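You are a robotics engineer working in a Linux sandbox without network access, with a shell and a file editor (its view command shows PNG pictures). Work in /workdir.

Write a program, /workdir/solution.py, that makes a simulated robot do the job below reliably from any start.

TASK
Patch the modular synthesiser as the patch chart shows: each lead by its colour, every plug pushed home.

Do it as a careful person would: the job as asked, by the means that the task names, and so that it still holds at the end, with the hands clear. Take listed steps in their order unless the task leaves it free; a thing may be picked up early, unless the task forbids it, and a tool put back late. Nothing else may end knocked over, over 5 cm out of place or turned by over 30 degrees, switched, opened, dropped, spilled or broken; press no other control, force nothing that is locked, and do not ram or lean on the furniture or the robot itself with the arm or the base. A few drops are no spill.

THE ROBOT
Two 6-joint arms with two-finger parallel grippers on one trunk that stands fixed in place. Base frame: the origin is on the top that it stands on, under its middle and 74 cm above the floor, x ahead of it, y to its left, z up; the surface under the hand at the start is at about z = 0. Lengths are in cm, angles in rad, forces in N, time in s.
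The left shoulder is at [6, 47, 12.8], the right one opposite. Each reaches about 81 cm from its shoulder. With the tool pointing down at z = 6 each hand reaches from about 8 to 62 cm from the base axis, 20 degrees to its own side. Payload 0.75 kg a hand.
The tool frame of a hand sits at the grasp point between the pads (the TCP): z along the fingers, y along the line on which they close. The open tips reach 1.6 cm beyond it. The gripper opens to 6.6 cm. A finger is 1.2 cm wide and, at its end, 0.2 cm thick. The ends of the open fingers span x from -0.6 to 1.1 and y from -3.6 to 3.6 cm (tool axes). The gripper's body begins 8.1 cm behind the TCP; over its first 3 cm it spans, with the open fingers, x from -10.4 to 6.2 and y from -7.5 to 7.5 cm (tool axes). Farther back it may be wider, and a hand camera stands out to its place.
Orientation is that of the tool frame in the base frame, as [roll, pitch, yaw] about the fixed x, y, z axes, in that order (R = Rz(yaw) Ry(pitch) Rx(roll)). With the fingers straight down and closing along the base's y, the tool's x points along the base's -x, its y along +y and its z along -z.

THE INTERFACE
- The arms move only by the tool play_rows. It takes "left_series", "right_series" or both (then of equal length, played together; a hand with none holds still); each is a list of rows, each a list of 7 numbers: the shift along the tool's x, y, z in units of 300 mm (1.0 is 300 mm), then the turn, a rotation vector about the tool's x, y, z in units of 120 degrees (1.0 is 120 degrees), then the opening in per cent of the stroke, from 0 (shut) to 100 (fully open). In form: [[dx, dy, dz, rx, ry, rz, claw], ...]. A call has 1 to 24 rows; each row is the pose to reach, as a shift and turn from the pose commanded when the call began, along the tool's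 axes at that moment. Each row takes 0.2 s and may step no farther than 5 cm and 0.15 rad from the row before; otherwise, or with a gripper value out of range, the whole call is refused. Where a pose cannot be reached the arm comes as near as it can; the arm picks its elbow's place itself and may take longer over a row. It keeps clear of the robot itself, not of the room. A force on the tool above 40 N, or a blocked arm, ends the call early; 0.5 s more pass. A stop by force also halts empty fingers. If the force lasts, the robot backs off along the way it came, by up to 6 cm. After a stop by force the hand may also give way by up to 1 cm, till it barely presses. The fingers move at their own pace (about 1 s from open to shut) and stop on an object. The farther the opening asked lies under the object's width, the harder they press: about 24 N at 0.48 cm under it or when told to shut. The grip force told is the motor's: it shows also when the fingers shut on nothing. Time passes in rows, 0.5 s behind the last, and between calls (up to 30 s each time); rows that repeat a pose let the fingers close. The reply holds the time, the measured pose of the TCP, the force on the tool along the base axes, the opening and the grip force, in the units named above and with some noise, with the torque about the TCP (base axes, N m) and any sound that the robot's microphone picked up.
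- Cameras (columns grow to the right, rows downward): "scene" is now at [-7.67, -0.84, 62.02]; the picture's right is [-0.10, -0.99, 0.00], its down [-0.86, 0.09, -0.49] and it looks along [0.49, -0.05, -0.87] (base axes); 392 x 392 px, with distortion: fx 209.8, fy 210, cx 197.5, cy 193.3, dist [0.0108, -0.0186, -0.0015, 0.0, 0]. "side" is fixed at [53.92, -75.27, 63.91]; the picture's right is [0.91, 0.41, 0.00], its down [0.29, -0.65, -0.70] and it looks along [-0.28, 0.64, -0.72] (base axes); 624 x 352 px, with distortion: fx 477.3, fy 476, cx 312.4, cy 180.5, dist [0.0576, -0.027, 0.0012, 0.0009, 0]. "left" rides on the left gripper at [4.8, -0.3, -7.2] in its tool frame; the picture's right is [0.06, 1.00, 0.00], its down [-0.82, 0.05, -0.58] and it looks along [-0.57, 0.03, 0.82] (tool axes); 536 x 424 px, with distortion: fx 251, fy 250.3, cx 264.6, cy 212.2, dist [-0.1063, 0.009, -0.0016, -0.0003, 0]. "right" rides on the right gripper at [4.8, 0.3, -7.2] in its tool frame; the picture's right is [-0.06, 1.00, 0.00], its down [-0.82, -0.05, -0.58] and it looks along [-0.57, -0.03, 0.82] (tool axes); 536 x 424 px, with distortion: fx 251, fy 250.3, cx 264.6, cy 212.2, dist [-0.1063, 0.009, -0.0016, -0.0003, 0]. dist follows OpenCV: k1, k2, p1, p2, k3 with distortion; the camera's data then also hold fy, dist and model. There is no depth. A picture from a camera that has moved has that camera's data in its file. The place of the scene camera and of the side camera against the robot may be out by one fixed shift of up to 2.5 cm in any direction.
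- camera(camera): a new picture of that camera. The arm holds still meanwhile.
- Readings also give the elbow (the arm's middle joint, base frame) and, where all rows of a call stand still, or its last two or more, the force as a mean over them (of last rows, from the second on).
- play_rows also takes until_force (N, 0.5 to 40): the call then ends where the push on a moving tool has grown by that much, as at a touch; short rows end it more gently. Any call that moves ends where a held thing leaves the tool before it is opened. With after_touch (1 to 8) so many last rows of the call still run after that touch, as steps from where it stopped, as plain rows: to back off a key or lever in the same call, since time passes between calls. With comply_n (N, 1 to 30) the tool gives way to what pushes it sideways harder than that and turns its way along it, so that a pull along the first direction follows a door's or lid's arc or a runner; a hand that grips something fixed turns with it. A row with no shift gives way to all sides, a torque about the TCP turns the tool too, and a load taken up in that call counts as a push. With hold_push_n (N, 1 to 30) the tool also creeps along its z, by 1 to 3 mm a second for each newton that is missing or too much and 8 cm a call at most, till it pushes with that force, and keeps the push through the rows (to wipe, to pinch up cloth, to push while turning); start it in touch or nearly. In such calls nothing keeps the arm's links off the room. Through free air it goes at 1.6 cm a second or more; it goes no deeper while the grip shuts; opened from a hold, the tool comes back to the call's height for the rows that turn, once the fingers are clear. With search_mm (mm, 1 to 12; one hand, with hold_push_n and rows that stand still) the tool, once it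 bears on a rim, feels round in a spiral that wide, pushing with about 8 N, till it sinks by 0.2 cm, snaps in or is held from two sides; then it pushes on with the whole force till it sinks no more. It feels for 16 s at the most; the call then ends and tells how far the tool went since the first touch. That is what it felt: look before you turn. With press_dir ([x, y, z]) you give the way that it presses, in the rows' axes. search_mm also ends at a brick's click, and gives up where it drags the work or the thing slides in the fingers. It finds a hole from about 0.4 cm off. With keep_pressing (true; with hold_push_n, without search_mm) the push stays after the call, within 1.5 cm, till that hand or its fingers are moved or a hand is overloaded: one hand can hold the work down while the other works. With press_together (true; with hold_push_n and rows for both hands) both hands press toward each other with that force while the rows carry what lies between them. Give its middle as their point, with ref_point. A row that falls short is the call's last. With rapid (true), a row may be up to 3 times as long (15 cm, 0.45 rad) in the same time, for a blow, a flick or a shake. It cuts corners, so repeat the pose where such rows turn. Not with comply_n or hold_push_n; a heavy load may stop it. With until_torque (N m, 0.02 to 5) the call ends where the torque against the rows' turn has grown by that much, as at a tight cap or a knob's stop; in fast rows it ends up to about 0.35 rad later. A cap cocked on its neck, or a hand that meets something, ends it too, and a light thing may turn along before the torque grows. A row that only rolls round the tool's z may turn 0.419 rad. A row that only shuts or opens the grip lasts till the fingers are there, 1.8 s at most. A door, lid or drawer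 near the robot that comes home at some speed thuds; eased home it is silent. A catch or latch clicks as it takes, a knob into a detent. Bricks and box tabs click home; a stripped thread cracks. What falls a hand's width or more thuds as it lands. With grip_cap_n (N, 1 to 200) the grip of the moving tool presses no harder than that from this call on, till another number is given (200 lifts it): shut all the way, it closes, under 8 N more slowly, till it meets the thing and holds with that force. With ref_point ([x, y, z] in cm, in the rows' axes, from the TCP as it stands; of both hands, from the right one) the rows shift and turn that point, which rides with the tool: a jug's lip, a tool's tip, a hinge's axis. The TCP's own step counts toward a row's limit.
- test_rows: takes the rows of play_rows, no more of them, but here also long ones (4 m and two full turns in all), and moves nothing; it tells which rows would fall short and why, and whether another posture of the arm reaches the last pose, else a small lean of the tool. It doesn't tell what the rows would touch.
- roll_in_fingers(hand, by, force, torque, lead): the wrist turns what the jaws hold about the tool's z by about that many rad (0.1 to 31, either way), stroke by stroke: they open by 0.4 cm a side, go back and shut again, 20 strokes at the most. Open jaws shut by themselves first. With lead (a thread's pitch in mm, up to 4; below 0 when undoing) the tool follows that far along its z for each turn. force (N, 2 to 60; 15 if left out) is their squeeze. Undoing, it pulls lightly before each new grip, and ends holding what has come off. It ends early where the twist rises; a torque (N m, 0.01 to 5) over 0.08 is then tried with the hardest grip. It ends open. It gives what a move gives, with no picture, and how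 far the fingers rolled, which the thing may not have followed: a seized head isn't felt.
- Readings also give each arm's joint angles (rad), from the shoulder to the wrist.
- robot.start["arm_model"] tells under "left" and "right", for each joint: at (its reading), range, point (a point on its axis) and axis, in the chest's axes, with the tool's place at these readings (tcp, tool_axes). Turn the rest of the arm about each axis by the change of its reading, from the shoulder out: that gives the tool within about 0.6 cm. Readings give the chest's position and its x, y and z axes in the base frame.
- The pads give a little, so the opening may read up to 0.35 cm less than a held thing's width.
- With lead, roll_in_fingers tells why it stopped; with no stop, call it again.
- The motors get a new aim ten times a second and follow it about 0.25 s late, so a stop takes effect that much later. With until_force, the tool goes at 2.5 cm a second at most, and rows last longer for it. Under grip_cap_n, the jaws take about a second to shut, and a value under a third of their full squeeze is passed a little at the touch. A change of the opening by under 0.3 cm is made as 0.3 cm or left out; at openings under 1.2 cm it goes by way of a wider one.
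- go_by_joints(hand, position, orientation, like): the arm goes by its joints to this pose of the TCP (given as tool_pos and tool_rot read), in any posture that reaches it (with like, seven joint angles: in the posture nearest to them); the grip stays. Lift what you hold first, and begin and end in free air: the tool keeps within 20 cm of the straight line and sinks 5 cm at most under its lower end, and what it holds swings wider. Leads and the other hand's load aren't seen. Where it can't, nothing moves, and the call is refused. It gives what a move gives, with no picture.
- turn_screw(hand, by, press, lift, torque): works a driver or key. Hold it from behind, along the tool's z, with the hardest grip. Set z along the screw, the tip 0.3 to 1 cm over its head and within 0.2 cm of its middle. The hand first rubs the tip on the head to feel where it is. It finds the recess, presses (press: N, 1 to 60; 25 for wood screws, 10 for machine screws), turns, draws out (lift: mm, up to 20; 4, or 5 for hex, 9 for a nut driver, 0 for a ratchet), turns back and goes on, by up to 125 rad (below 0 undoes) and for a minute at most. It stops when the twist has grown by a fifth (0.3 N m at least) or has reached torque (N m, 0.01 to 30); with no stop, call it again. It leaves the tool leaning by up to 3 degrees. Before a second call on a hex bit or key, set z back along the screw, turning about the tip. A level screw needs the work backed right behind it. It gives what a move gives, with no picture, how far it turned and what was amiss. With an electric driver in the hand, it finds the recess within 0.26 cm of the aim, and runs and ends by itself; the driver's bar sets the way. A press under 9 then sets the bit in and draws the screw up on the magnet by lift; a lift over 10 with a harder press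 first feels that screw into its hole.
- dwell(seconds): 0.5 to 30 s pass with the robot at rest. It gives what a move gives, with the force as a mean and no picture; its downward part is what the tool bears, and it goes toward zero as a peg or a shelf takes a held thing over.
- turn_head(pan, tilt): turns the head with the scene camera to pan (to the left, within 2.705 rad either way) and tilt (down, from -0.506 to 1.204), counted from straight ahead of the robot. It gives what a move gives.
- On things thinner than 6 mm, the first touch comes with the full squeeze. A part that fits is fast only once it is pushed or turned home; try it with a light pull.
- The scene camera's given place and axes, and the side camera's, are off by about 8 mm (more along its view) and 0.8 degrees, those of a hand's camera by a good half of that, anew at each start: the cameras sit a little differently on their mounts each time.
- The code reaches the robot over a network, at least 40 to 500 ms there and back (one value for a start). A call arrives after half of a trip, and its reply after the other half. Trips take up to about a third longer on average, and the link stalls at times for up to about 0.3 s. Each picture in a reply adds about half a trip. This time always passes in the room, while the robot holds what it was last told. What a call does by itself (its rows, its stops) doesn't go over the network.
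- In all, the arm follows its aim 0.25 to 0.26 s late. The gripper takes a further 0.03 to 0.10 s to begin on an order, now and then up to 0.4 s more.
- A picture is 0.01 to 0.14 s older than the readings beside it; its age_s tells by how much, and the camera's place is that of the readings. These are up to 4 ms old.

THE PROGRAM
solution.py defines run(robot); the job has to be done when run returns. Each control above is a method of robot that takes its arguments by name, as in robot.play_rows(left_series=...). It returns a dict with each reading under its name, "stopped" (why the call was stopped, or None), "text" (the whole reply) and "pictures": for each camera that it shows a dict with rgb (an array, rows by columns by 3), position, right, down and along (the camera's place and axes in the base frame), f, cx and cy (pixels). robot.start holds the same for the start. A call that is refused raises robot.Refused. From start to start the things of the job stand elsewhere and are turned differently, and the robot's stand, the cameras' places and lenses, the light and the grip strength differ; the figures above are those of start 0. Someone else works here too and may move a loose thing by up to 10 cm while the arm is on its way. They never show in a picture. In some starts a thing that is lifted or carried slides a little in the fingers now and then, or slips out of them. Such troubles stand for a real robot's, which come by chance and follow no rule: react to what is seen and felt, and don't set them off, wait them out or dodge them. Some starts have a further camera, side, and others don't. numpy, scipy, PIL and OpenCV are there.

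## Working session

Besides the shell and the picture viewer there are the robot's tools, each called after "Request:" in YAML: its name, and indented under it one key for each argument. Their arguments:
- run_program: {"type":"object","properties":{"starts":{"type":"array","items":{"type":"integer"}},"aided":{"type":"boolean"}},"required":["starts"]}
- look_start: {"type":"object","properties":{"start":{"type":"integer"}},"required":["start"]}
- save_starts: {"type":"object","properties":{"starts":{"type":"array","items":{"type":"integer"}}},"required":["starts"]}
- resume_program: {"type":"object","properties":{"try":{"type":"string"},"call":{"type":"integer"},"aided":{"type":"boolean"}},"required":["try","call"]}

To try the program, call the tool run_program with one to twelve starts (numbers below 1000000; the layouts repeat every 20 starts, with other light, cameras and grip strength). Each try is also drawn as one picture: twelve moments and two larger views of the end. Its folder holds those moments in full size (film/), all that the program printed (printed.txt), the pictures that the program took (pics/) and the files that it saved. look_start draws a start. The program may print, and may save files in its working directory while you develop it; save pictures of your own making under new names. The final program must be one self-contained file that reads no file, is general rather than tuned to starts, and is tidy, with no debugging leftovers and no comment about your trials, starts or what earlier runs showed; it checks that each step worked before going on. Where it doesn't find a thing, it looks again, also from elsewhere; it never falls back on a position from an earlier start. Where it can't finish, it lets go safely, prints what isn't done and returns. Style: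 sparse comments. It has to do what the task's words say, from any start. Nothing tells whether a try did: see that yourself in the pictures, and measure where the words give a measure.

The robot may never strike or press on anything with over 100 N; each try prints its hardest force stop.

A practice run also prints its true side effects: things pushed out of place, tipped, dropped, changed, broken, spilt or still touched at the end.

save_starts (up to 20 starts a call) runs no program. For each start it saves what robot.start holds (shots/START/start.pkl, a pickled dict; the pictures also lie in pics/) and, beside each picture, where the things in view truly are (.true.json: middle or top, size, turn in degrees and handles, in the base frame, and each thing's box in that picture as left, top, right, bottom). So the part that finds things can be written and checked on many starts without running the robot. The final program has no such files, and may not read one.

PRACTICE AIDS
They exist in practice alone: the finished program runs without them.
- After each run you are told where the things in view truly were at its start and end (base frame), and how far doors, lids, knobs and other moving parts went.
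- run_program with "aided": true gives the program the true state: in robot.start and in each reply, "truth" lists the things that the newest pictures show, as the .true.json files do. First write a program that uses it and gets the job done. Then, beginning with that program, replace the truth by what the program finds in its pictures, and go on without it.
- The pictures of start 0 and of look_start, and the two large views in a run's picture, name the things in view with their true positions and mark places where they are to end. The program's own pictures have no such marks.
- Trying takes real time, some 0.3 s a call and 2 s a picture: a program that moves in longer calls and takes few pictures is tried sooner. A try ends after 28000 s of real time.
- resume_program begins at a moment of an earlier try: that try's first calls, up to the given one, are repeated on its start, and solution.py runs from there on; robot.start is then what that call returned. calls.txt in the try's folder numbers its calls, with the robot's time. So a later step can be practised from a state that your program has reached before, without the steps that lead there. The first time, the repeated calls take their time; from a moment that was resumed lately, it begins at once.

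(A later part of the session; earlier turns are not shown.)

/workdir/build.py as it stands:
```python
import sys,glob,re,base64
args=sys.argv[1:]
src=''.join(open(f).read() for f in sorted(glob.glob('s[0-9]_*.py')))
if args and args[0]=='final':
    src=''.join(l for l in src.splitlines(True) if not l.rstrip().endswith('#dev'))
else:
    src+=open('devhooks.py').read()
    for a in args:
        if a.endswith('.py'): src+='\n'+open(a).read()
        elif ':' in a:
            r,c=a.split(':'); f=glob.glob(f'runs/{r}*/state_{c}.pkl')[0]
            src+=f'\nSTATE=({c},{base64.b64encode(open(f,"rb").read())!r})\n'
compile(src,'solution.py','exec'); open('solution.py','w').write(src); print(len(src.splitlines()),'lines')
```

```bash
cd /workdir && wc -l s*.py devhooks.py build.py && cat s5_job.py
```

```text
    82 s0_math.py
   241 s1_vision.py
   101 s2_plug.py
   239 s3_arm.py
   101 s4_room.py
   736 s5_job.py
    15 show.py
  1627 solution.py
   127 devhooks.py
    13 build.py
  3282 total


# ---------------------------------------------------------------- the job

LEAN = 50
UPRIGHT_AXIS = np.array([np.sin(np.radians(LEAN)), 0, np.cos(np.radians(LEAN))])
PADS = np.array([0.45, 0, 0.9])
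GRIP_FROM_FACE = 1.75
HANDOVER = np.array([19.0, 0.0, 21.5])
OVER_CABLES = 22
ROUNDS, PATIENCE = 3, 9


def cheapest(options, possible=lambda choice: True):
    return next((choice for _, choice in sorted(options, key=lambda option: option[0]) if possible(choice)), None)


def between_pads(plug):
    """A plug's pose in the tool frame once the fingers have shut on it."""
    axis = unit(plug.R[:, 2] * [1, 0, 1])
    return plug_at(plug @ [0, 0, -GRIP_FROM_FACE] * [1, 0, 1] + axis * (GRIP_FROM_FACE - BODY / 2), axis)


def grip_angle(arm):
    return np.degrees(np.arctan2(arm.plug.R[0, 2], arm.plug.R[2, 2]))


def backed(tool, back, up=0.0):
    return tool.moved(up * UP - back * tool.R[:, 2])


class Job:
    def __init__(self, robot):
        self.rig, self.room = Rig(robot), Room()
        self.patch = self.scene = None
        self.pinched = []

    # ------------------------------------------------------------ getting to know the place

    def calibrate(self, arm, pic):
        """Finds the hand camera's true place from the open fingers in its picture."""
        eye, _, share = finger_outline(STROKE).fit(pic, arm.mount, 0.55, 0.008)
        note('fingers', arm.side, share, eye.p - arm.mount.p)  #dev
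        if share > arm.eye_quality:
            arm.eye, arm.eye_quality = eye, share
        pic.pose = pic.tool @ arm.eye
        return pic

    def survey(self):
        self.scene = self.rig.survey()
        self.scene.pose = self.scene.pose.moved(self.room.scene_shift)
        seen = self.room.locate_synth(self.scene)
        self.room.locate_chart(self.scene)
        return seen

    def prepare(self):
        rig, room = self.rig, self.room
        pics = [self.calibrate(arm, rig.look(arm)) for arm in rig.arms]
        self.park()
        for pan, tilt in ((0, 0.95), (0.25, 0.85), (-0.25, 0.85), (0, 1.05)):
            seen = self.survey()
            if seen and room.chart:
                room.align_scene(seen, pics)
                self.survey()
                return self.study_chart()
            rig.robot.turn_head(pan=pan, tilt=tilt)
        raise Setback('the synthesiser or its chart is not found')

    def study_chart(self):
        rig, room = self.rig, self.room
        middle = room.chart @ [0, 18, 0]
        for x, aside in ((30, 0), (26, 8), (33, -8), (22, -4), (35, 5)):
            for arm in sorted(rig.arms, key=lambda arm: -arm.sign * (middle[1] + aside)):
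                place = np.array([x, middle[1] + aside, 29])
                tool = Pose(place, tool_axes(heading_of(middle - place), 55))
                if arm.reaches(tool):
                    self.travel({arm: tool, rig.other(arm): self.parked(rig.other(arm))})
                    pic = self.calibrate(arm, rig.look(arm))
                    eye, _, share = CHART.fit(pic, room.chart.inv() @ pic.pose, 2, 0.06, 35)
                    self.patch = share > 0.5 and read_chart(pic, eye)
                    note('chart read', share, self.patch)  #dev
                    if self.patch:
                        return
                    break
        raise Setback('the chart cannot be read')

    # ------------------------------------------------------------ moving about

    def travel(self, goals, speed=4.5):
        """Takes the hands to their goals by way of a height that clears what stands on the table."""
        paths = {}
        for arm, goal in goals.items():
            if (np.array(arm.tool.gap(goal)) < [1.5, 0.08]).all() and arm.opening <= arm.width + 0.5:
                continue
            ends = [[backed(end, 4), backed(end, 4, OVER_CABLES - backed(end, 4).p[2])] if backed(end, 4).p[2] < OVER_CABLES else []
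                    for end in (arm.tool, goal)]
            stops = ends[0] + ends[1][::-1] if np.linalg.norm((goal.p - arm.tool.p)[:2]) > 8 else []
            paths[arm] = arm.path(*filter(arm.reaches, stops), goal)
        if paths:
            self.rig.follow_apart(paths, speed)

    def parked(self, arm):
        return Pose([37, 38 * arm.sign, 26], tool_axes(0, 0))

    def park(self):
        self.travel({arm: self.parked(arm) for arm in self.rig.arms})

    def aside(self, arm, place):
        """Where the hand waits while the other one works at the place."""
        if place[1] * arm.sign > -14:
            return self.parked(arm)
        return Pose([21, 17 * arm.sign, 27], tool_axes(-50 * arm.sign, 5))

    def viewpoint(self, arm, target):
        """A pose from which the hand camera sees the target between the open fingers."""
        options = []
        outward = heading_of(target - arm.chain.points[1])
        for heading in (0, outward / 2, outward):
            for lean in (0, 15, -15, 30, -30):
                R = tool_axes(heading, lean)
                sight = unit(R @ (PADS - arm.eye.p))
                tool = Pose(target - sight * max(16, (15 - target[2]) / -sight[2]), R)
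                options.append((self.room.crowding(tool) + (lean / 15) ** 2 + (heading / 60) ** 2, tool))
        return cheapest(options, arm.reaches)

    # ------------------------------------------------------------ picking a lead up

    def grounded(self, plug, pic):
        """The plug shifted along the line of sight onto what it lies on, unless it is plainly higher."""
        sight = middle_of(plug) - pic.pose.p
        height = middle_of(plug)[2] - RADIUS - self.room.floor_at(middle_of(plug))
        return plug.moved(sight * height / -sight[2]) if -2.5 < height < -0.1 * sight[2] else plug

    def lying_plugs(self, pic, colour, height):
        found = []
        radius = 0.3 * pic.data['f'] * -pic.pose.R[2, 2] / (pic.pose.p[2] - height)
        for middle, end in thick_spots(pic, colour, radius)[:5]:
            middle = self.room.resting_point(pic, middle)
            along = pic.on_level(end, pic.pose, middle[2]) - middle
            fits = [fit_plug(colour, [(pic, pic.pose)], plug_at(middle, way * along), 0.8, 0.12) for way in (1, -1)]
            plug, (share,) = max(fits, key=lambda fit: fit[1])
            mark_plug(pic, pic.pose, plug)  #dev
            note('lying', middle_of(plug), plug.R[:, 2], [fit[1] for fit in fits])  #dev
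            if share > 0.6:
                found.append((self.grounded(plug, pic), share))
        return found

    def pinch(self, plug, way, lean):
        """The tool pose that takes a lying plug, the fingertips just pressing on what it lies on."""
        R = tool_axes(heading_of(-way * plug.R[:, 2]), lean)
        depth = RADIUS + 0.2 - 0.54 * abs(np.sin(np.radians(lean)))
        return Pose(middle_of(plug) + R[:, 2] * depth / -R[2, 2] - R @ [0.46, 0, 1.6], R)

    def best_pinch(self, arm, pic, plugs):
        options = []
        landing = np.array([(x, y, 0.3) for x in (-0.7, 0, 0.7) for y in (-1.7, -1.35, -1, 1, 1.35, 1.7)])
        for plug, share in plugs:
            beside = Pose(middle_of(plug), tool_axes(heading_of(plug.R[:, 2]), 0)) @ landing
            clutter = (sample(pic.vivid, pic.project(beside, pic.pose), 0) > 0.5).mean()
            tried = sum(np.linalg.norm(middle_of(plug) - place) < 2 for place in self.pinched)
            for way in (1, -1):
                for lean in (0, 10, -10, 20, -20, 30, -30):
                    tool = self.pinch(plug, way, lean)
                    if self.room.gaps(tool)[:4].min() > 0 and hand_distance(tool, self.room.standing((1, 3))) > 0.8:
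                        cost = 12 * clutter + 6 * tried - 10 * share + (lean / 18) ** 2 + 8 * (way < 0)
                        options.append((self.room.crowding(tool) + cost, (plug, way, lean)))
        return cheapest(options, lambda pinch: all(arm.reaches(self.pinch(*pinch).moved(up * UP)) for up in (0, 7)))

    def places(self, colour):
        """Where to look for the lead: as the scene showed it, as it shows it now, then all over the table."""
        if not self.pinched:
            yield from lead_places(self.scene, colour, self.room.chart)[:1]
        self.park()
        self.survey()
        yield from lead_places(self.scene, colour, self.room.chart)
        for x, y in ((14, 0), (16, 22), (36, 28), (48, 18), (32, 8), (32, -8), (46, -4), (44, -28), (30, -30), (16, -22)):
            yield np.array([x, y, RADIUS])

    def fetch(self, colour):
        rig = self.rig
        for arm in rig.arms:
            arm.opening = STROKE
        for place in self.places(colour):
            arm = rig.left if place[1] > 0 else rig.right
            for retry in range(3):
                tool = self.viewpoint(arm, place)
                if tool is None:
                    break
                self.travel({arm: tool, rig.other(arm): self.aside(rig.other(arm), place)})
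                pic = rig.look(arm)
                plugs = self.lying_plugs(pic, colour, RADIUS + self.room.floor_at(place))
                pinch = self.best_pinch(arm, pic, plugs)
                if pinch:
                    return self.pick(arm, colour, *pinch)
                seen = [middle_of(plug) for plug, _ in plugs] + lead_places(pic, colour, self.room.chart)
                if not seen:
                    break
                place = seen[0]
                if retry or plugs:
                    arm = rig.other(arm)
        raise DeadEnd(f'the {colour} lead is not found where it can be taken')

    def pick(self, arm, colour, plug, way, lean):
        rig = self.rig
        note('pinch', arm.side, way, lean)  #dev
        self.pinched.append(middle_of(plug))
        arm.opening = 2.8
        self.travel({arm: self.pinch(plug, way, lean).moved(6 * UP)})
        for height, options in ((2.2, {}), (0, {'until_force': 15, 'free': False})):
            pic = rig.look(arm)
            plug, (share,) = fit_plug(colour, [(pic, pic.pose)], plug, 0.8, 0.08)
            mark_plug(pic, pic.pose, plug)  #dev
            note('closer', middle_of(plug), plug.R[:, 2], share)  #dev
            if share < 0.55:
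                raise Setback('the plug is not where it was')
            plug = self.grounded(plug, pic)
            rig.go(arm, self.pinch(plug, way, lean).moved(height * UP), speed=1.5, **options)
        rig.grip(arm, 0)
        note('pinched', arm.width, arm.force, arm.tool.p - self.pinch(plug, way, lean).p)  #dev
        arm.plug, arm.upright = arm.tool.inv() @ plug, False
        if not 0.5 < arm.width < 1.1:
            rig.grip(arm, 2.8)
        rig.go(arm, arm.tool.moved(6 * UP), speed=2, free=False)
        if not arm.holds:
            raise Setback('the plug was missed')

    def lift(self, arm):
        """Raises the lead as straight up as the arm can, and carries it high over the synthesiser."""
        self.travel({self.rig.other(arm): self.aside(self.rig.other(arm), arm.tool.p)})
        shoulder = arm.chain.points[1] * [1, 1, 0]
        outward = arm.tool.p * [1, 1, 0] - shoulder
        reach = np.clip(np.linalg.norm(outward), 39, 47)
        bearings = np.linspace(heading_of(outward), heading_of(HANDOVER - shoulder), 4)[:3]
        self.rig.go(arm, *[Pose(shoulder + reach * toward(bearing) + 43.5 * UP, tool_axes(bearing, 35)) for bearing in bearings], speed=4)

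    def put_down(self):
        """Lays what the hands hold on the table in front of the synthesiser."""
        rig = self.rig
        if all(arm.holds for arm in rig.arms):
            self.swap(rig.left)
        for arm in rig.arms:
            if arm.holds and arm.tool.p[2] > OVER_CABLES:
                self.travel({arm: self.high_pose(arm), rig.other(arm): self.parked(rig.other(arm))})
                rig.go(arm, *[Pose([14, y * arm.sign, z], tool_axes(-80 * arm.sign, 15)) for y, z in ((4, 20), (13, 4))], speed=2)
            if arm.holds:
                self.let_go(arm)

    # ------------------------------------------------------------ from hand to hand

    def high_pose(self, arm):
        """The tool pose from which the lead's other plug hangs at the hand-over place."""
        angle, heading = grip_angle(arm), -100 * arm.sign
        above, lean = (np.interp(abs(angle), [LEAN, 90], span) for span in ([16.5, 20.5], [17, 32]))
        place = HANDOVER + above * UP - 5.7 * (angle > 0) * toward(heading)
        return arm.first_reached([Pose(place, tool_axes(heading, lean + more)) for more in (0, 5, 10, 15, 20)])

    def facing(self, arm, heading, lean, roll=0.33):
        """Tool axes for taking a hanging plug; rolled, so that the hand's bracket passes the cable."""
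        return turn(roll * arm.sign * toward(-heading * arm.sign)) @ tool_axes(-heading * arm.sign, lean)

    def low_pose(self, R, plug, back=0.0):
        return Pose(plug @ [0, 0, -GRIP_FROM_FACE] - R @ PADS - back * unit(np.cross(R[:, 1], UP)), R)

    def hanging_plug(self, pic, colour, expected, nod):
        """The plug that hangs near the expected pose; nod is how far it may tip along the line of sight."""
        found = []
        distance = np.linalg.norm(middle_of(expected) - pic.pose.p)
        for size in (0.36, 0.24):
            for spot in thick_spots(pic, colour, size * pic.data['f'] / distance)[:4]:
                sight, end = (pic.ray(px, pic.pose) for px in spot)
                middle, across = pic.pose.p + distance * sight, unit(np.cross(sight, end))
                axis = unit(expected.R[:, 2] - across * (across @ expected.R[:, 2]))
                if np.linalg.norm(middle - middle_of(expected)) < 9:
                    guess = Pose(middle + axis * BODY / 2, np.c_[across, np.cross(axis, across), axis])
                    plug, (share,) = fit_plug(colour, [(pic, pic.pose)], guess, [0.4, 2, 1], [0.1, nod])
                    mark_plug(pic, pic.pose, plug)  #dev
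                    note('hanging', size, middle_of(plug), plug.R[:, 2], share, true_plugs(colour))  #dev
                    if share > 0.5 and abs(plug.R[:, 2] @ sight) < 0.85:
                        found.append((0.04 * np.linalg.norm(plug.p - expected.p) - share, plug))
            if found:
                return cheapest(found)

    def spot_hanging(self, arm, colour):
        """The hanging plug's pose from two points of view, since one alone leaves its slant open."""
        rig, holder = self.rig, self.rig.other(arm)
        plug, planes = plug_at(HANDOVER, -UP), []
        for heading, lean, back, up in ((72, 26, 8.5, 3), (45, 55, 5, 0), (58, 40, 6, 3), (80, 20, 9, -1)):
            tool = self.low_pose(self.facing(arm, heading, lean), plug, back).moved(up * UP)
            if not arm.reaches(tool) or self.room.gaps(tool).min() < 1.5:
                continue
            self.travel({holder: self.high_pose(holder), arm: tool}, speed=3.5)
            pic = rig.look(arm)
< truncated lines 305-441 >
...iews, colour, jack):
        """How far the plug in the jack stands proud of the panel; None if no such plug is seen there."""
        guess = plug_at(jack_point(jack) + UP * (BODY / 2 + 0.25), -UP)
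        fits = [fit_plug(colour, [view], guess, [0.05, 0.05, 0.35], 0.03, floor=0.1) for view in views if view]
        for view, fit in zip(filter(None, views), fits): mark_plug(*view, fit[0])  #dev
        note('proud', colour, jack, [(round(fit[0].p[2], 2), round(fit[1][0], 2)) for fit in fits])  #dev
        return cheapest([(-share, plug.p[2]) for plug, (share,) in fits if share > 0.3])

    def overlook(self, arm, across, height):
        """A pose in front of the synthesiser from which the hand camera sees the jacks."""
        options = []
        for swing in (0, 15, 30, 45):
            heading = self.room.ahead() - swing * arm.sign
            place = self.room.synth @ [across, -2, height] - 10.5 * toward(heading)
            options.append((swing, Pose(place, tool_axes(heading, 42))))
        return cheapest(options, lambda tool: arm.reaches(tool) and self.room.gaps(tool).min() > 3)

    def inspect(self):
        """Looks at every plug that was put in, and strikes off those that are not home."""
        rig, room = self.rig, self.room
        views, heights = [], dict.fromkeys(room.plugs)
        for arm in rig.arms:
            arm.opening = STROKE
        for arm, across, height in ((rig.left, -7, 11), (rig.right, 3, 11), (rig.left, -2, 14), (rig.right, 8, 14)):
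            tool = self.overlook(arm, across, height)
            doubtful = [jack for jack, proud in heights.items() if proud is None or proud > 0.2]
            if tool and doubtful:
                self.travel({arm: tool, rig.other(arm): self.parked(rig.other(arm))})
                views.append(self.view(arm))
                heights.update({jack: self.proud_by(views, room.plugs[jack], jack) for jack in doubtful})
        for jack, proud in heights.items() if sum(map(bool, views)) > 1 else ():
            if proud is None or proud > 0.3:
                room.home.discard(jack)
            if proud is None:
                del room.plugs[jack]

    # ------------------------------------------------------------ plugging in

    def at_jack(self, arm, jack):
        """The tool pose that holds a plug seated in the jack, clear of the plugs around it."""
        options = []
        for swing in (0, 10, -10, 20, -20, 30, -30):
            R = tool_axes(self.room.ahead() / 2 - 20 * arm.sign + swing, LEAN)
            tool = Pose(self.room.synth @ jack_point(jack) - R @ (PADS + GRIP_FROM_FACE * UPRIGHT_AXIS), R)
            tight = max(2 - hand_distance(tool, self.room.standing((1, 2, 3, 4), jack)), 0)
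            options.append(((swing / 20) ** 2 + 5 * tight ** 2, tool))
        tool = cheapest(options, lambda tool: arm.reaches(tool) and arm.reaches(tool.moved(6 * UP)))
        if tool is None:
            raise Setback('the jack is out of reach')
        return tool

    def watch_pose(self, arm, jack, worker):
        """A pose from which the hand camera sees, from the side, the plug that the other hand brings to the jack."""
        target = self.room.synth @ (jack_point(jack) + 2 * UP)
        along = heading_of(worker.R[:, 2])
        cables, bodies = self.room.cables(), self.room.standing((1, 2, 3))
        options = []
        for heading in along - arm.sign * np.arange(20, 111, 15):
            for lean in (15, 25, 35, 45, 55):
                R = tool_axes(heading, lean)
                for sight in unit(np.array([[-0.35, -0.5, 1], [0.35, -0.5, 1]])) @ (R @ arm.eye.R).T:
                    across = abs(np.sin(np.radians(heading_of(sight) - along)))
                    before = bodies[(bodies - target) @ sight < 0] - target
                    hidden = np.linalg.norm(np.cross(before, sight), axis=1).min(initial=9) < 1.2
                    for distance in (14, 17, 20, 23):
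                        tool = Pose(target - distance * sight - R @ arm.eye.p, R)
                        if tool.p[2] > 13 and (np.linalg.norm(tool.p - worker.p) < 14 or not arm.holds):
                            tight = max(3 - min(hand_distance(tool.moved(-down * UP), cables) for down in (0, 2.5 * arm.holds)), 0)
                            blur = distance / (across + 0.01) / np.sqrt(np.linalg.norm(sight[:2]))
                            options.append((blur + 2 * tight ** 2 + 12 * hidden, tool))

        def possible(tool):
            apart = min(hands_apart(tool, pose) for pose in (worker, backed(worker, 0, 5), backed(worker, 5)))
            return apart > 2.5 and self.room.gaps(tool).min() > 2.5 and arm.reaches(tool)

        tool = cheapest(options, possible)
        if tool is None:
            raise Setback('there is no place to watch from')
        note('watch', self.room.synth.inv() @ tool.p - jack_point(jack), heading_of(tool.R[:, 2]), degrees_between(tool.R[:, 2], -UP))  #dev
        return tool

    def approach(self, arm, jack):
        """Brings the hand to where it sees the jack, and the other one to where it can watch."""
        rig, other = self.rig, self.rig.other(arm)
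        home = self.at_jack(arm, jack)
        goals = {arm: backed(home, 3.5, 2), other: self.watch_pose(other, jack, home)}
        if max(hand.tool.p[2] for hand in rig.arms) > 32 and other.holds:
            self.come_abreast()
        rig.move({hand: hand.first_reached([backed(goal, 4, 3), backed(goal, 0, 4), goal]) for hand, goal in goals.items()})
        rig.move(goals)
        checkpoint(self, f'over {jack}')  #dev
        return home

    def corrected(self, arm, plug, tip, righting=1.0):
        """The tool pose that stands the plug upright with its tip at this point of the panel."""
        Q = turn(righting * arm.panel.R @ turn_of(turn_onto(plug.R[:, 2], -UP)))
        tool, point = arm.panel_from, arm.plug @ [0, 0, PIN]
        return Pose(tool @ point + self.room.synth.R @ (tip - plug @ [0, 0, PIN]) - Q @ tool.R @ point, Q @ tool.R)

    def hover(self, arm, colour, hole):
        """Stands the plug upright just over the hole, and returns its pose there."""
        plug = self.measure(arm, colour)
        for _ in range(3):
            if not 28 < grip_angle(arm) < 70 or (arm.plug.p - PADS) @ arm.plug.R[:, 2] < 0.95:
                arm.upright = False
                raise Setback('the plug sits badly in the fingers')
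            self.rig.lower_onto(arm, self.corrected(arm, plug, hole + 0.55 * UP))
            plug = self.measure(arm, colour)
            miss = plug @ [0, 0, PIN] - hole
            note('HOVER', miss, degrees_between(plug.R[:, 2], -UP), 'angle', grip_angle(arm))  #dev
            if np.linalg.norm(miss[:2]) < 0.25 and degrees_between(plug.R[:, 2], -UP) < 4:
                break
        return plug

    def push_home(self, arm, mouth):
        """Keeps the hand on the jack's axis, and pushes and stirs until the plug snaps in or will go no farther."""
        rig = self.rig
        snaps, rest = rig.snaps, arm.force[2]
        depth, gain, load, stirred = mouth.p[2] - arm.tool.p[2], 1.0, 0.0, False
        for _ in range(26):
            stirred = not stirred and gain < 0.1 and load > (4 if depth < 0.45 else 9)
            if depth < -0.15:
                onward = arm.shifting(-UP * (0.28 if np.linalg.norm((arm.tool.p - mouth.p)[:2]) < 0.13 else 0.1))
            else:
                onward = arm.shifting(-UP * (0.28 if depth < 0.2 else 0.4)) if gain > 0.12 else arm.pressing(3.5)
            try:
                if stirred:
                    rig.stir(arm, 0.4)
                else:
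                    rig.nudge(arm, arm.joints(mouth.moved(-depth * UP)) - arm.q + onward)
            except Setback:
                break
            depth, gain, load = mouth.p[2] - arm.tool.p[2], mouth.p[2] - arm.tool.p[2] - depth, arm.force[2] - rest
            note('stir' if stirred else 'push', arm.tool.p - mouth.p, arm.force, arm.width)  #dev
            if rig.snaps > snaps or not arm.holds or depth > 2.1 or load > (11 if depth < 0.45 else 25):
                break
        rig.relax(arm)
        return rig.snaps > snaps

    def let_go(self, arm):
        self.rig.grip(arm, 2.4)
        clear = arm.first_reached([backed(arm.tool, back, up) for back, up in ((5, 0), (3, 2), (1, 3), (0, 0))])
        self.rig.go(arm, clear, speed=3, free=False)

    def release(self, arm, colour, jack, snapped):
        """Lets go of a plug that is in the jack, and sees whether it is home."""
        room = self.room
        room.plugs[jack] = colour
        if snapped:
            room.home.add(jack)
        self.let_go(arm)
        proud = self.proud_by([self.view(arm)], colour, jack)
        if proud is None and not snapped:
            del room.plugs[jack]
            raise Setback('the plug is not in its jack')
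        if proud is not None and proud > (0.3 if snapped else 0.15):
            room.home.discard(jack)
            raise Setback('the plug is not home')
        room.home.add(jack)

    def seen_outside(self, arm, colour, hole):
        try:
            tip = self.measure(arm, colour) @ [0, 0, PIN] - hole
        except Setback:
            return False
        note('NO SNAP', tip)  #dev
        return tip[2] > -0.5 or np.linalg.norm(tip[:2]) > 0.35

    def insert(self, arm, colour, jack):
        hole = jack_point(jack)
        self.approach(arm, jack)
        for _ in range(3):
            snapped = self.push_home(arm, self.corrected(arm, self.hover(arm, colour, hole), hole, 0.3))
            if snapped or not arm.holds or not self.seen_outside(arm, colour, hole):
                return self.release(arm, colour, jack, snapped)
            self.rig.go(arm, backed(arm.tool, 0, 2), backed(arm.tool, 2, 3), speed=1, free=False)
        arm.upright = False
        raise Setback('the plug does not go in')

    def regrip(self, colour, jack):
        """Shuts a free hand on the plug that stands in the jack."""
        rig = self.rig
        arm = min(rig.arms, key=lambda arm: (arm.holds, arm.sign * (jack[0] - 2)))
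        arm.opening = 2.6
        home = self.room.synth.inv() @ self.approach(arm, jack)
        for back in (2, 0):
            proud = self.proud_by([self.view(arm), self.view(rig.other(arm))], colour, jack)
            if proud is None:
                del self.room.plugs[jack]
                self.room.home.discard(jack)
                raise Setback('the plug is not in its jack')
            rig.go(arm, backed(arm.panel @ home, back, proud), speed=1.5)
        rig.grip(arm, 0)
        arm.plug, arm.upright = plug_at(PADS + (GRIP_FROM_FACE - BODY / 2) * UPRIGHT_AXIS, UPRIGHT_AXIS), True
        note('regripped', arm.width)  #dev
        if arm.width < 0.6:
            self.let_go(arm)
            raise Setback('the standing plug was missed')
        return arm, proud

    def press(self, colour, jack):
        arm, proud = self.regrip(colour, jack)
        snapped = False
        try:
            snapped = self.push_home(arm, arm.tool.moved((PIN - proud) * UP))
        finally:
            self.release(arm, colour, jack, snapped)

    def unplug(self, colour, jack):
        rig = self.rig
        arm, _ = self.regrip(colour, jack)
        start = arm.tool
        del self.room.plugs[jack]
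        self.room.home.discard(jack)
        for _ in range(12):
            height = arm.tool.p[2] - start.p[2]
            if height > 1.6 or not arm.holds:
                break
            onward = arm.pressing(-4) if height < 0.5 else arm.shifting(0.6 * UP)
            rig.nudge(arm, arm.joints(start.moved(height * UP)) - arm.q + onward)
            note('pull', arm.tool.p - start.p, arm.force, arm.width)  #dev
        rig.relax(arm)
        if height <= 1.6 or not arm.holds:
            return self.release(arm, colour, jack, False)
        rig.go(arm, backed(arm.tool, 0, 2), backed(arm.tool, 4, 4), speed=1.5)

    # ------------------------------------------------------------ the whole job

    def done(self, colour):
        return self.room.home.issuperset(self.patch[colour])

    def step(self, colour):
        """Does the next thing that the lead needs."""
        rig, room = self.rig, self.room
        jacks = sorted(self.patch[colour])
        filled = [jack for jack in jacks if jack in room.plugs]
        proud = [jack for jack in filled if jack not in room.home]
        holders = [arm for arm in rig.arms if arm.holds]
        if proud:
            self.press(colour, proud[0])
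        elif filled and holders and holders[0].upright:
            self.insert(holders[0], colour, jacks[jacks[0] in filled])
        elif filled:
            self.unplug(colour, filled[0])
        elif not holders:
            self.fetch(colour)
        elif len(holders) == 1:
            self.take(rig.other(holders[0]), colour)
        elif not all(arm.upright for arm in holders):
            self.swap(min(holders, key=lambda arm: arm.upright))
        else:
            arm, jack = min(zip(rig.arms, jacks), key=lambda pair: pair[1][1])
            self.insert(arm, colour, jack)

    def attempt(self, action, *args):
        """Runs the action, and returns the setback that ended it, if any."""
        try:
            action(*args)
        except (Setback, np.linalg.LinAlgError) as setback:
            print(f'Setback: {setback}.')
            note('SETBACK', setback)  #dev
            count_setback()  #dev
            return setback

    def back_off(self):
        for arm in self.rig.arms:
            if not arm.holds and arm.tool.p[2] < 12:
                self.let_go(arm)

    def start_over(self):
        """Empties the hands, clears the view and finds the synthesiser anew."""
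        self.attempt(self.back_off)
        if self.attempt(self.put_down):
            for arm in self.rig.arms:
                self.attempt(self.let_go, arm)
        self.attempt(self.park)
        self.survey()
        for arm in self.rig.arms:
            arm.panel = None

    def connect(self, colour):
        self.pinched, setbacks = [], 0
        while not self.done(colour) and setbacks < PATIENCE:
            setback = self.attempt(self.step, colour)
            if setback:
                setbacks = PATIENCE if isinstance(setback, DeadEnd) else setbacks + 1
                self.attempt(self.back_off if setbacks % 3 else self.start_over)
            checkpoint(self, colour)  #dev

    def work(self):
        for _ in range(ROUNDS):
            for colour in self.patch:
                self.connect(colour)
            self.attempt(self.inspect)
            checkpoint(self, 'inspected')  #dev
            if all(map(self.done, self.patch)):
                break
        self.attempt(self.park)
        left = [colour for colour in self.patch if not self.done(colour)]
        print(f"Not done: {', '.join(left)}." if left else 'All leads are patched.')


def run(robot):
    job = Job(robot)
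    if job.attempt(job.prepare):
        print('Not done: no lead is patched.')
    else:
        job.work()
```

```bash
cd /workdir && cat s0_math.py s2_plug.py devhooks.py build.py
```

```text
"""Patches the modular synthesiser as its chart shows.

One hand lifts a lead by a plug, each hand takes a plug as it hangs tip down, and the
two hand cameras guide the plugs into their jacks.  Lengths in cm; headings in degrees.
"""
import cv2
import numpy as np
from scipy.spatial.transform import Rotation

UP = np.array([0.0, 0.0, 1.0])


class Setback(Exception):
    """A step did not work."""


class DeadEnd(Setback):
    """A step did not work, and is not worth repeating now."""


def unit(v):
    return v / (np.linalg.norm(v, axis=-1, keepdims=True) + 1e-12)


def turn(rotvec):
    return Rotation.from_rotvec(rotvec).as_matrix()


def turn_of(R):
    return Rotation.from_matrix(R).as_rotvec()


def turn_onto(a, b):
    w = np.cross(a, b)
    return turn(unit(w) * np.arctan2(np.linalg.norm(w), a @ b))


def yawed(degrees):
    return turn(np.radians(degrees)[..., None] * UP)


def toward(heading):
    return yawed(heading)[..., 0]


def heading_of(v):
    return np.degrees(np.arctan2(v[1], v[0]))


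def degrees_between(a, b):
    return np.degrees(np.arccos(np.clip(unit(a) @ unit(b), -1, 1)))


def tool_axes(heading, lean):
    """Fingers leaning from straight down toward the heading, the camera behind them."""
    h, t = toward(heading), np.radians(lean)
    z, x = np.sin(t) * h - np.cos(t) * UP, -np.cos(t) * h - np.sin(t) * UP
    return np.c_[x, np.cross(z, x), z]


class Pose:
    def __init__(self, p, R):
        self.p, self.R = np.array(p, float), np.array(R, float)

    def __matmul__(self, other):
        if isinstance(other, Pose):
            return Pose(self @ other.p, self.R @ other.R)
        return np.asarray(other) @ self.R.T + self.p

    def inv(self):
        return Pose(-self.R.T @ self.p, self.R.T)

    def moved(self, shift):
        return Pose(self.p + shift, self.R)

    def blend(self, other, k):
        return Pose(self.p + k * (other.p - self.p), self.R @ turn(k * turn_of(self.R.T @ other.R)))

    def gap(self, other):
        return np.linalg.norm(other.p - self.p), np.linalg.norm(turn_of(self.R.T @ other.R))




# ---------------------------------------------------------------- plugs, by their silhouettes
# A plug's pose has its origin on the body's front face and its z toward the tip.

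PIN, BODY, RELIEF, RADIUS = 1.4, 2.6, 1.0, 0.5
EDGE_BIAS = 0.45


def plug_profile():
    """Rows of height, radius, side, angle on the front rim (0 for flanks) and whether it is coloured."""
    rows = []
    for side in (-1, 1):
        rows += [(z, RADIUS, side, 0, 1) for z in np.linspace(-0.12, 0.1 - BODY, 14)]
        rows += [(-BODY - k * RELIEF, 0.41 - 0.15 * k, side, 0, 1) for k in np.linspace(0.15, 0.9, 5)]
        rows += [(z - BODY - RELIEF, 0.18, side, 0, 1) for z in (-0.2, -0.4)]
        rows += [(0, RADIUS, side, a, 1) for a in (0.5, 0.65, 0.8, 0.95)]
        rows += [(z, 0.175, side, 0, 0) for z in np.linspace(0.3, 0.95, 5)]
    return np.array(rows).T


PLUG_Z, PLUG_R, PLUG_SIDE, PLUG_RIM, PLUG_DYED = plug_profile()


def plug_at(middle, axis):
    axis = unit(axis)
    side = unit(np.cross(axis, np.eye(3)[np.argmin(np.abs(axis))]))
    return Pose(middle + axis * BODY / 2, np.c_[side, np.cross(axis, side), axis])


def middle_of(plug):
    return plug @ [0, 0, -BODY / 2]


def silhouette(face, axis, eye):
    """Points of the outline as seen from the eye, and their outward normals."""
    face, axis = face[..., None, :], axis[..., None, :]
    ahead = ((eye.p - face) * axis).sum(-1)
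    aside = eye.p - face - ahead[..., None] * axis
    graze = np.arccos(np.clip(PLUG_R / np.linalg.norm(aside, axis=-1), 0, 1))
    angle = (PLUG_SIDE * np.where(PLUG_RIM == 0, graze, np.where(ahead < 0, PLUG_RIM, np.pi - PLUG_RIM)))[..., None]
    radial = np.cos(angle) * unit(aside) + np.sin(angle) * np.cross(axis, unit(aside))
    return face + PLUG_Z[:, None] * axis + PLUG_R[:, None] * radial, np.where(PLUG_RIM[:, None] == 0, radial, axis)


def fit_plug(colour, views, guess, shift, swing, floor=None):
    """The plug's pose near the guess and, for each (picture, eye), the share of its outline that was met."""
    sigma = np.r_[np.broadcast_to(shift, 3), np.broadcast_to(swing, 2)].astype(float)
    dyed = PLUG_DYED > 0

    def place(x):
        axis = unit(guess.R[:, 2] + x[..., 3:] @ guess.R[:, :2].T)
        return middle_of(guess) + x[..., :3] @ guess.R.T + axis * BODY / 2, axis

    def contrast(xs, k):
        total, width = 0, max(0.5 * 0.65 ** k, 0.1)
        for pic, eye in views:
            P, N = (a[:, dyed] for a in silhouette(*place(xs), eye))
            inner = sample(pic.mask(colour), pic.project(P - N * np.minimum(width, PLUG_R[dyed, None]), eye), 0)
            outer = sample(pic.mask(colour), pic.project(P + N * width, eye), 0)
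            total = total + (inner - outer).sum(1)
        return total

    x = narrow_down(contrast, sigma, 6, 400)
    for reach in (4, 3, 2, 1.5, 1.5):
        parts = []
        for pic, eye in views:
            P, N = silhouette(*place(x), eye)
            px = pic.project(P, eye)
            n = unit(pic.project(P + 0.02 * N, eye) - px)
            s = np.arange(-reach - 1, reach + 1.1, 0.5)
            line = px[:, None] + s[None, :, None] * n[:, None]
            tint = sample(pic.mask(colour), line, 0)
            weight = dyed * np.clip(2 * (tint[:, 0] - tint[:, -1]) - 0.5, 0, 1)
            if reach > 2:
                off, _ = strongest(tint[:, :-4] - tint[:, 4:], s[2:-2])
            else:
                rgb = np.nan_to_num(sample(pic.rgb, line))
                off, height = strongest(np.linalg.norm(rgb[:, 4:] - rgb[:, :-4], axis=2), s[2:-2])
                weight = np.where(dyed, weight, 0.5 * (floor is None or P[:, 2] > floor)) * np.clip(height / 30, 0, 1)
            off = off + EDGE_BIAS
            J = np.stack([((pic.project(silhouette(*place(x + e), eye)[0], eye) - px) * n).sum(1) for e in np.eye(5) * 1e-4], 1)
            parts.append((J * 1e4, off, weight * 2))
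        d = robust_step(*(np.concatenate(c) for c in zip(*parts)), x, sigma, reach + 1)
        x = x + d
    face, axis = place(x)
    shares = [float(((w > 0.3) & (np.abs(off - J @ d) < 1))[dyed].mean()) for J, off, w in parts]
    return Pose(face, turn_onto(guess.R[:, 2], axis) @ guess.R), shares


def thick_spots(pic, colour, radius):
    """Middles and ends, in pixels, of the colour's patches that hold a disc of this radius."""
    depth = cv2.distanceTransform((pic.mask(colour) > 0.5).astype('u1'), cv2.DIST_L2, 5)
    count, labels = cv2.connectedComponents((depth > radius).astype('u1'))
    spots = []
    for k in range(1, count):
        px = np.argwhere(labels == k)[:, ::-1].astype(float)
        if len(px) > 2 * radius:
            along = np.linalg.svd(px - px.mean(0), full_matrices=False)[2][0]
            spots.append((len(px), px.mean(0), px.mean(0) + along * radius))
    return [spot[1:] for spot in sorted(spots, key=lambda spot: -spot[0])]


import pickle, time, os, traceback
np.set_printoptions(precision=2, suppress=True, linewidth=220)
LOG = []
NOTES = open('notes.txt', 'w')
NOW = dict(t=0, calls=0, pics=0, truth=[])


def note(*a):
    print(f"[{NOW['calls']} p{NOW['pics']}]", *[round(x, 2) if isinstance(x, float) else x for x in a], file=NOTES, flush=True)


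def trace_play(rig, aims, reply):
    for arm in aims:
        LOG.append(dict(call=NOW['calls'], side=arm.side, aim=arm.aim, q=arm.q, force=arm.force, width=arm.width, sag=arm.sag,
                        mean=reply.get(arm.side + '_mean force'), moment=reply[arm.side + '_moment'], p=arm.tool.p, R=arm.tool.R))
    extra = [l for l in reply['text'].split('\n') if not l.startswith(('left_', 'right_', 'chest', 'head', 't:', 'left joints', 'right joints'))]
    if extra:
        note('TEXT', extra)


def trace_look(rig, arm, pic):
    pic.number = NOW['pics']
    LOG.append(dict(call=NOW['calls'], pic=NOW['pics'], look=arm.side, eye=(pic.pose.p, pic.pose.R), tool=(pic.tool.p, pic.tool.R), truth=NOW['truth']))


def mark(pic, px, colour=(0, 255, 0)):
    LOG.append(dict(pic=getattr(pic, 'number', 0), marks=(px.astype('f4'), colour)))


def mark_plug(pic, eye, plug):
    mark(pic, pic.project(np.r_[silhouette(plug.p, plug.R[:, 2], eye)[0], [plug @ [0, 0, PIN]]], eye), (255, 255, 0))


def true_plugs(colour):
    return [(t['centre'], t['tilt']) for t in NOW['truth'] if t['name'] == colour + ' plug']


class Counted:
    def __init__(self, robot):
        self.r, self.start, self.Refused = robot, robot.start, robot.Refused

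    def __getattr__(self, name):
        def call(**kw):
            o = getattr(self.r, name)(**kw)
            NOW['calls'] += 1
            NOW['pics'] += name == 'camera'
            NOW['t'] = o.get('t', NOW['t'])
            if o.get('truth') and name == 'camera':
                NOW['truth'] = o['truth']
            return o
        return call


def checkpoint(job, label):
    robot, job.rig.robot = job.rig.robot, None
    scene = job.scene
    with open(f"state_{NOW['calls']}.pkl", 'wb') as f:
        P = pickle.Pickler(f)
        P.dump(flatten(job, {}))
    job.rig.robot = robot
    note('CHECKPOINT', label, 't', NOW['t'])


def flatten(o, seen):
    if isinstance(o, Picture):
        return {'__pic': {**o.data, 'position': o.pose.p}}
    if type(o).__name__ in ('Pose', 'Arm', 'Chain', 'Rig', 'Job', 'Room'):
        if id(o) not in seen:
            seen[id(o)] = d = {'__cls': type(o).__name__}
            d.update({k: flatten(v, seen) for k, v in vars(o).items()})
        return seen[id(o)]
    if isinstance(o, (list, tuple)):
        return type(o)(flatten(v, seen) for v in o)
    if isinstance(o, dict):
        return {k: flatten(v, seen) for k, v in o.items()}
    return o


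def inflate(o, seen):
    if isinstance(o, dict) and '__pic' in o:
        return Picture(o['__pic'])
    if isinstance(o, dict) and '__cls' in o:
        if id(o) not in seen:
            seen[id(o)] = x = object.__new__(globals()[o['__cls']])
            x.__dict__.update({k: inflate(v, seen) for k, v in o.items() if k != '__cls'})
        return seen[id(o)]
    if isinstance(o, (list, tuple)):
        return type(o)(inflate(v, seen) for v in o)
    if isinstance(o, dict):
        return {k: inflate(v, seen) for k, v in o.items()}
    return o


real_run = globals().get('run')


def run(robot):
    robot = Counted(robot)
    t0 = time.time()
    try:
        if 'STATE' in globals():
            import base64
            NOW['calls'] = STATE[0]
            job = inflate(pickle.loads(base64.b64decode(STATE[1])), {})
            job.rig.robot = robot
            resumed(job)
        else:
            (globals().get('experiment') or real_run)(robot)
    except Exception:
        note(traceback.format_exc())
        print(traceback.format_exc().splitlines()[-1])
    finally:
        note('t', NOW['t'], 'real time', time.time() - t0, 'cpu', time.process_time())
        pickle.dump(LOG, open('log.pkl', 'wb'))
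DEV_PATIENCE = 6


def count_setback():
    NOW['setbacks'] = NOW.get('setbacks', 0) + 1
    if NOW['setbacks'] > DEV_PATIENCE:
        raise RuntimeError('too many setbacks')


def spy(job):
    pass
import sys,glob,re,base64
args=sys.argv[1:]
src=''.join(open(f).read() for f in sorted(glob.glob('s[0-9]_*.py')))
if args and args[0]=='final':
    src=''.join(l for l in src.splitlines(True) if not l.rstrip().endswith('#dev'))
else:
    src+=open('devhooks.py').read()
    for a in args:
        if a.endswith('.py'): src+='\n'+open(a).read()
        elif ':' in a:
            r,c=a.split(':'); f=glob.glob(f'runs/{r}*/state_{c}.pkl')[0]
            src+=f'\nSTATE=({c},{base64.b64encode(open(f,"rb").read())!r})\n'
compile(src,'solution.py','exec'); open('solution.py','w').write(src); print(len(src.splitlines()),'lines')
```

```bash
cd /workdir && sed -n 292,445p s5_job.py
```

```text
            pic = rig.look(arm)
            seen = holder.holds and self.hanging_plug(pic, colour, plug, 0.15)
            if seen:
                plug = seen
                planes.append(unit(np.cross(plug.p - pic.pose.p, plug.R[:, 2])))
            if len(planes) == 2:
                axis = np.linalg.lstsq(np.r_[planes, 0.04 * np.eye(3)], np.r_[0, 0, 0.04 * plug.R[:, 2]], rcond=None)[0]
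                return self.hanging_plug(pic, colour, plug_at(middle_of(plug), axis), 0.015)

    def taking_axes(self, arm, plug):
        holder, axis = self.rig.other(arm), plug.R[:, 2]
        options = []
        for heading in (55, 70, 85, 100, 40):
            for lean in range(35, 81, 3):
                for roll in (0.33, 0.48, 0.18, -0.33, -0.48):
                    R = self.facing(arm, heading, lean, roll)
                    x, y, z = axis @ R
                    cost = ((np.degrees(np.arctan2(x, z)) - LEAN) / 6) ** 2 + (y / 0.4) ** 4 + ((heading - 55) / 30) ** 2
                    if cost < 14:
                        options.append((cost + (max(LEAN - lean, 0) / 5) ** 2 + (abs(roll) < 0.2) * 3 + (roll < 0) * 2, R))

        def possible(R):
            tools = [self.low_pose(R, plug, back) for back in (0, 3)]
            return all(hands_apart(tool, holder.tool) > 2 and self.room.gaps(tool).min() > 2 and arm.reaches(tool) for tool in tools)

        return cheapest(options, possible)

    def close_in(self, arm, colour, plug, R, short):
        """Brings the open pads round the hanging plug; returns its pose and the tool's axes."""
        rig, holder = self.rig, self.rig.other(arm)
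        for look in range(3):
            goal = self.low_pose(R, plug, short)
            note('take', *arm.tool.gap(goal), hands_apart(goal, holder.tool))  #dev
            if hands_apart(goal, holder.tool) < 1 or not holder.holds:
                raise Setback('the hanging plug has got away')
            rig.go(arm, goal, speed=2)
            plug = self.hanging_plug(rig.look(arm), colour, plug, 0.015) or plug
            if short > 2 or arm.tool.gap(self.low_pose(R, plug, short))[0] < 0.35:
                break
            # A plug that gives way is being pushed along by its cable: lean the hand back from it.
            leaning = turn(-0.11 * R[:, 1]) @ R
            if not look and (self.low_pose(R, plug, short).p - goal.p) @ R[:, 2] > 0.45 and arm.reaches(self.low_pose(leaning, plug, short)):
                note('leaning back')  #dev
                R = leaning
        return plug, R

    def take(self, arm, colour):
        """Takes the plug that hangs from the other hand."""
        rig, holder = self.rig, self.rig.other(arm)
        arm.opening = STROKE
        if holder.tool.p[2] < 33:
            self.lift(holder)
        plug = self.spot_hanging(arm, colour)
        R = plug and self.taking_axes(arm, plug)
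        if R is None:
            raise Setback('no plug hangs where it can be taken')
        note('axes', heading_of(R[:, 2]), degrees_between(R[:, 2], -UP), plug.R[:, 2] @ R)  #dev
        arm.opening = 3.2
        plug, R = self.close_in(arm, colour, plug, R, 3)
        for short in (0.25, 0.7):
            plug, R = self.close_in(arm, colour, plug, R, short)
            rig.grip(arm, 0)
            arm.plug, arm.upright = between_pads(arm.tool.inv() @ plug), True
            note('taken', arm.width, arm.plug.p, grip_angle(arm))  #dev
            if arm.width > 0.7:
                return
            behind_pads = arm.width > 0.42
            rig.grip(arm, 3.2)
            if not behind_pads:
                break
        raise Setback('the hanging plug was missed')

    def abreast(self, arm, height):
        return Pose([HANDOVER[0], 7.5 * arm.sign, np.clip(height, 25, 36)], tool_axes(-55 * arm.sign, 33))

    def come_abreast(self):
        """The hands that hold a lead draw apart, and then come level."""
        self.rig.move({arm: self.abreast(arm, arm.tool.p[2]) for arm in self.rig.arms})
        self.rig.move({arm: self.abreast(arm, 28) for arm in self.rig.arms})

    def swap(self, arm):
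        """The hand comes below the other one and lets its plug hang."""
        rig, holder = self.rig, self.rig.other(arm)
        goals = {arm: Pose(HANDOVER + [0, 2 * arm.sign, 2.5], tool_axes(-55 * arm.sign, 55)), holder: self.high_pose(holder)}
        rig.move({hand: self.abreast(hand, hand.tool.p[2]) for hand in rig.arms})
        rig.move({hand: self.abreast(hand, goal.p[2]) for hand, goal in goals.items()})
        rig.move(goals)
        if holder.holds:
            rig.grip(arm, STROKE)

    # ------------------------------------------------------------ seeing the panel

    def register(self, arm, pic):
        """The camera's pose in the panel's frame; None if the panel is not made out."""
        synth = self.room.synth
        guesses = [(synth.moved(ahead * synth.R[:, 1]), 1.2, 0.05) for ahead in (0, -2, 2)]
        if arm.panel is not None:
            shift, angle = arm.panel_from.gap(pic.tool)
            guesses.insert(0, (arm.panel, min(0.15 + 0.05 * shift + angle, 1.0), min(0.012 + 0.05 * angle + 0.001 * shift, 0.04)))
        fits = []
        for panel, shift, swing in guesses:
            eye, met, share = PANEL.fit(pic, panel.inv() @ pic.pose, shift, swing)
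            note('panel', arm.side, met, share, (pic.pose @ eye.inv()).p)  #dev
            if met > 70 and share > 0.42:
                fits.append((-met, eye))
                if share > 0.55:
                    break
        eye = cheapest(fits)
        if eye is not None:
            mark(pic, pic.project(PANEL.P, eye))  #dev
            arm.panel, arm.panel_from = pic.pose @ eye.inv(), pic.tool
        return eye

    def view(self, arm):
        """A picture of the panel with the camera's pose in its frame, or None."""
        pic = self.rig.look(arm)
        eye = self.register(arm, pic)
        return eye and (pic, eye)

    def measure(self, arm, colour):
        """The held plug's pose in the panel's frame, from both hand cameras."""
        own = self.view(arm)
        if not own:
            raise Setback('the panel is not made out')
        views = [view for view in (own, self.view(self.rig.other(arm))) if view]
        tool = own[1] @ arm.eye.inv()
        for shift, swing in ((0.25, 0.1), (0.7, 0.2)):
            plug, shares = fit_plug(colour, views, tool @ arm.plug, shift, swing, floor=0.1)
            for pic, eye in views: mark_plug(pic, eye, plug)  #dev
            held = tool.inv() @ plug
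            note('plug', shares, 'in hand', held.p, held.R[:, 2], 'face', plug.p, 'axis', plug.R[:2, 2], true_plugs(colour))  #dev
            if shares[0] > 0.4:
                arm.plug = held
                return plug
        arm.upright = False
        raise Setback('the held plug is not made out')

    def proud_by(self, views, colour, jack):
        """How far the plug in the jack stands proud of the panel; None if no such plug is seen there."""
        guess = plug_at(jack_point(jack) + UP * (BODY / 2 + 0.25), -UP)
        fits = [fit_plug(colour, [view], guess, [0.05, 0.05, 0.35], 0.03, floor=0.1) for view in views if view]
        for view, fit in zip(filter(None, views), fits): mark_plug(*view, fit[0])  #dev
        note('proud', colour, jack, [(round(fit[0].p[2], 2), round(fit[1][0], 2)) for fit in fits])  #dev
        return cheapest([(-share, plug.p[2]) for plug, (share,) in fits if share > 0.3])

    def overlook(self, arm, across, height):
        """A pose in front of the synthesiser from which the hand camera sees the jacks."""
        options = []
        for swing in (0, 15, 30, 45):
            heading = self.room.ahead() - swing * arm.sign
            place = self.room.synth @ [across, -2, height] - 10.5 * toward(heading)
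            options.append((swing, Pose(place, tool_axes(heading, 42))))
        return cheapest(options, lambda tool: arm.reaches(tool) and self.room.gaps(tool).min() > 3)
```

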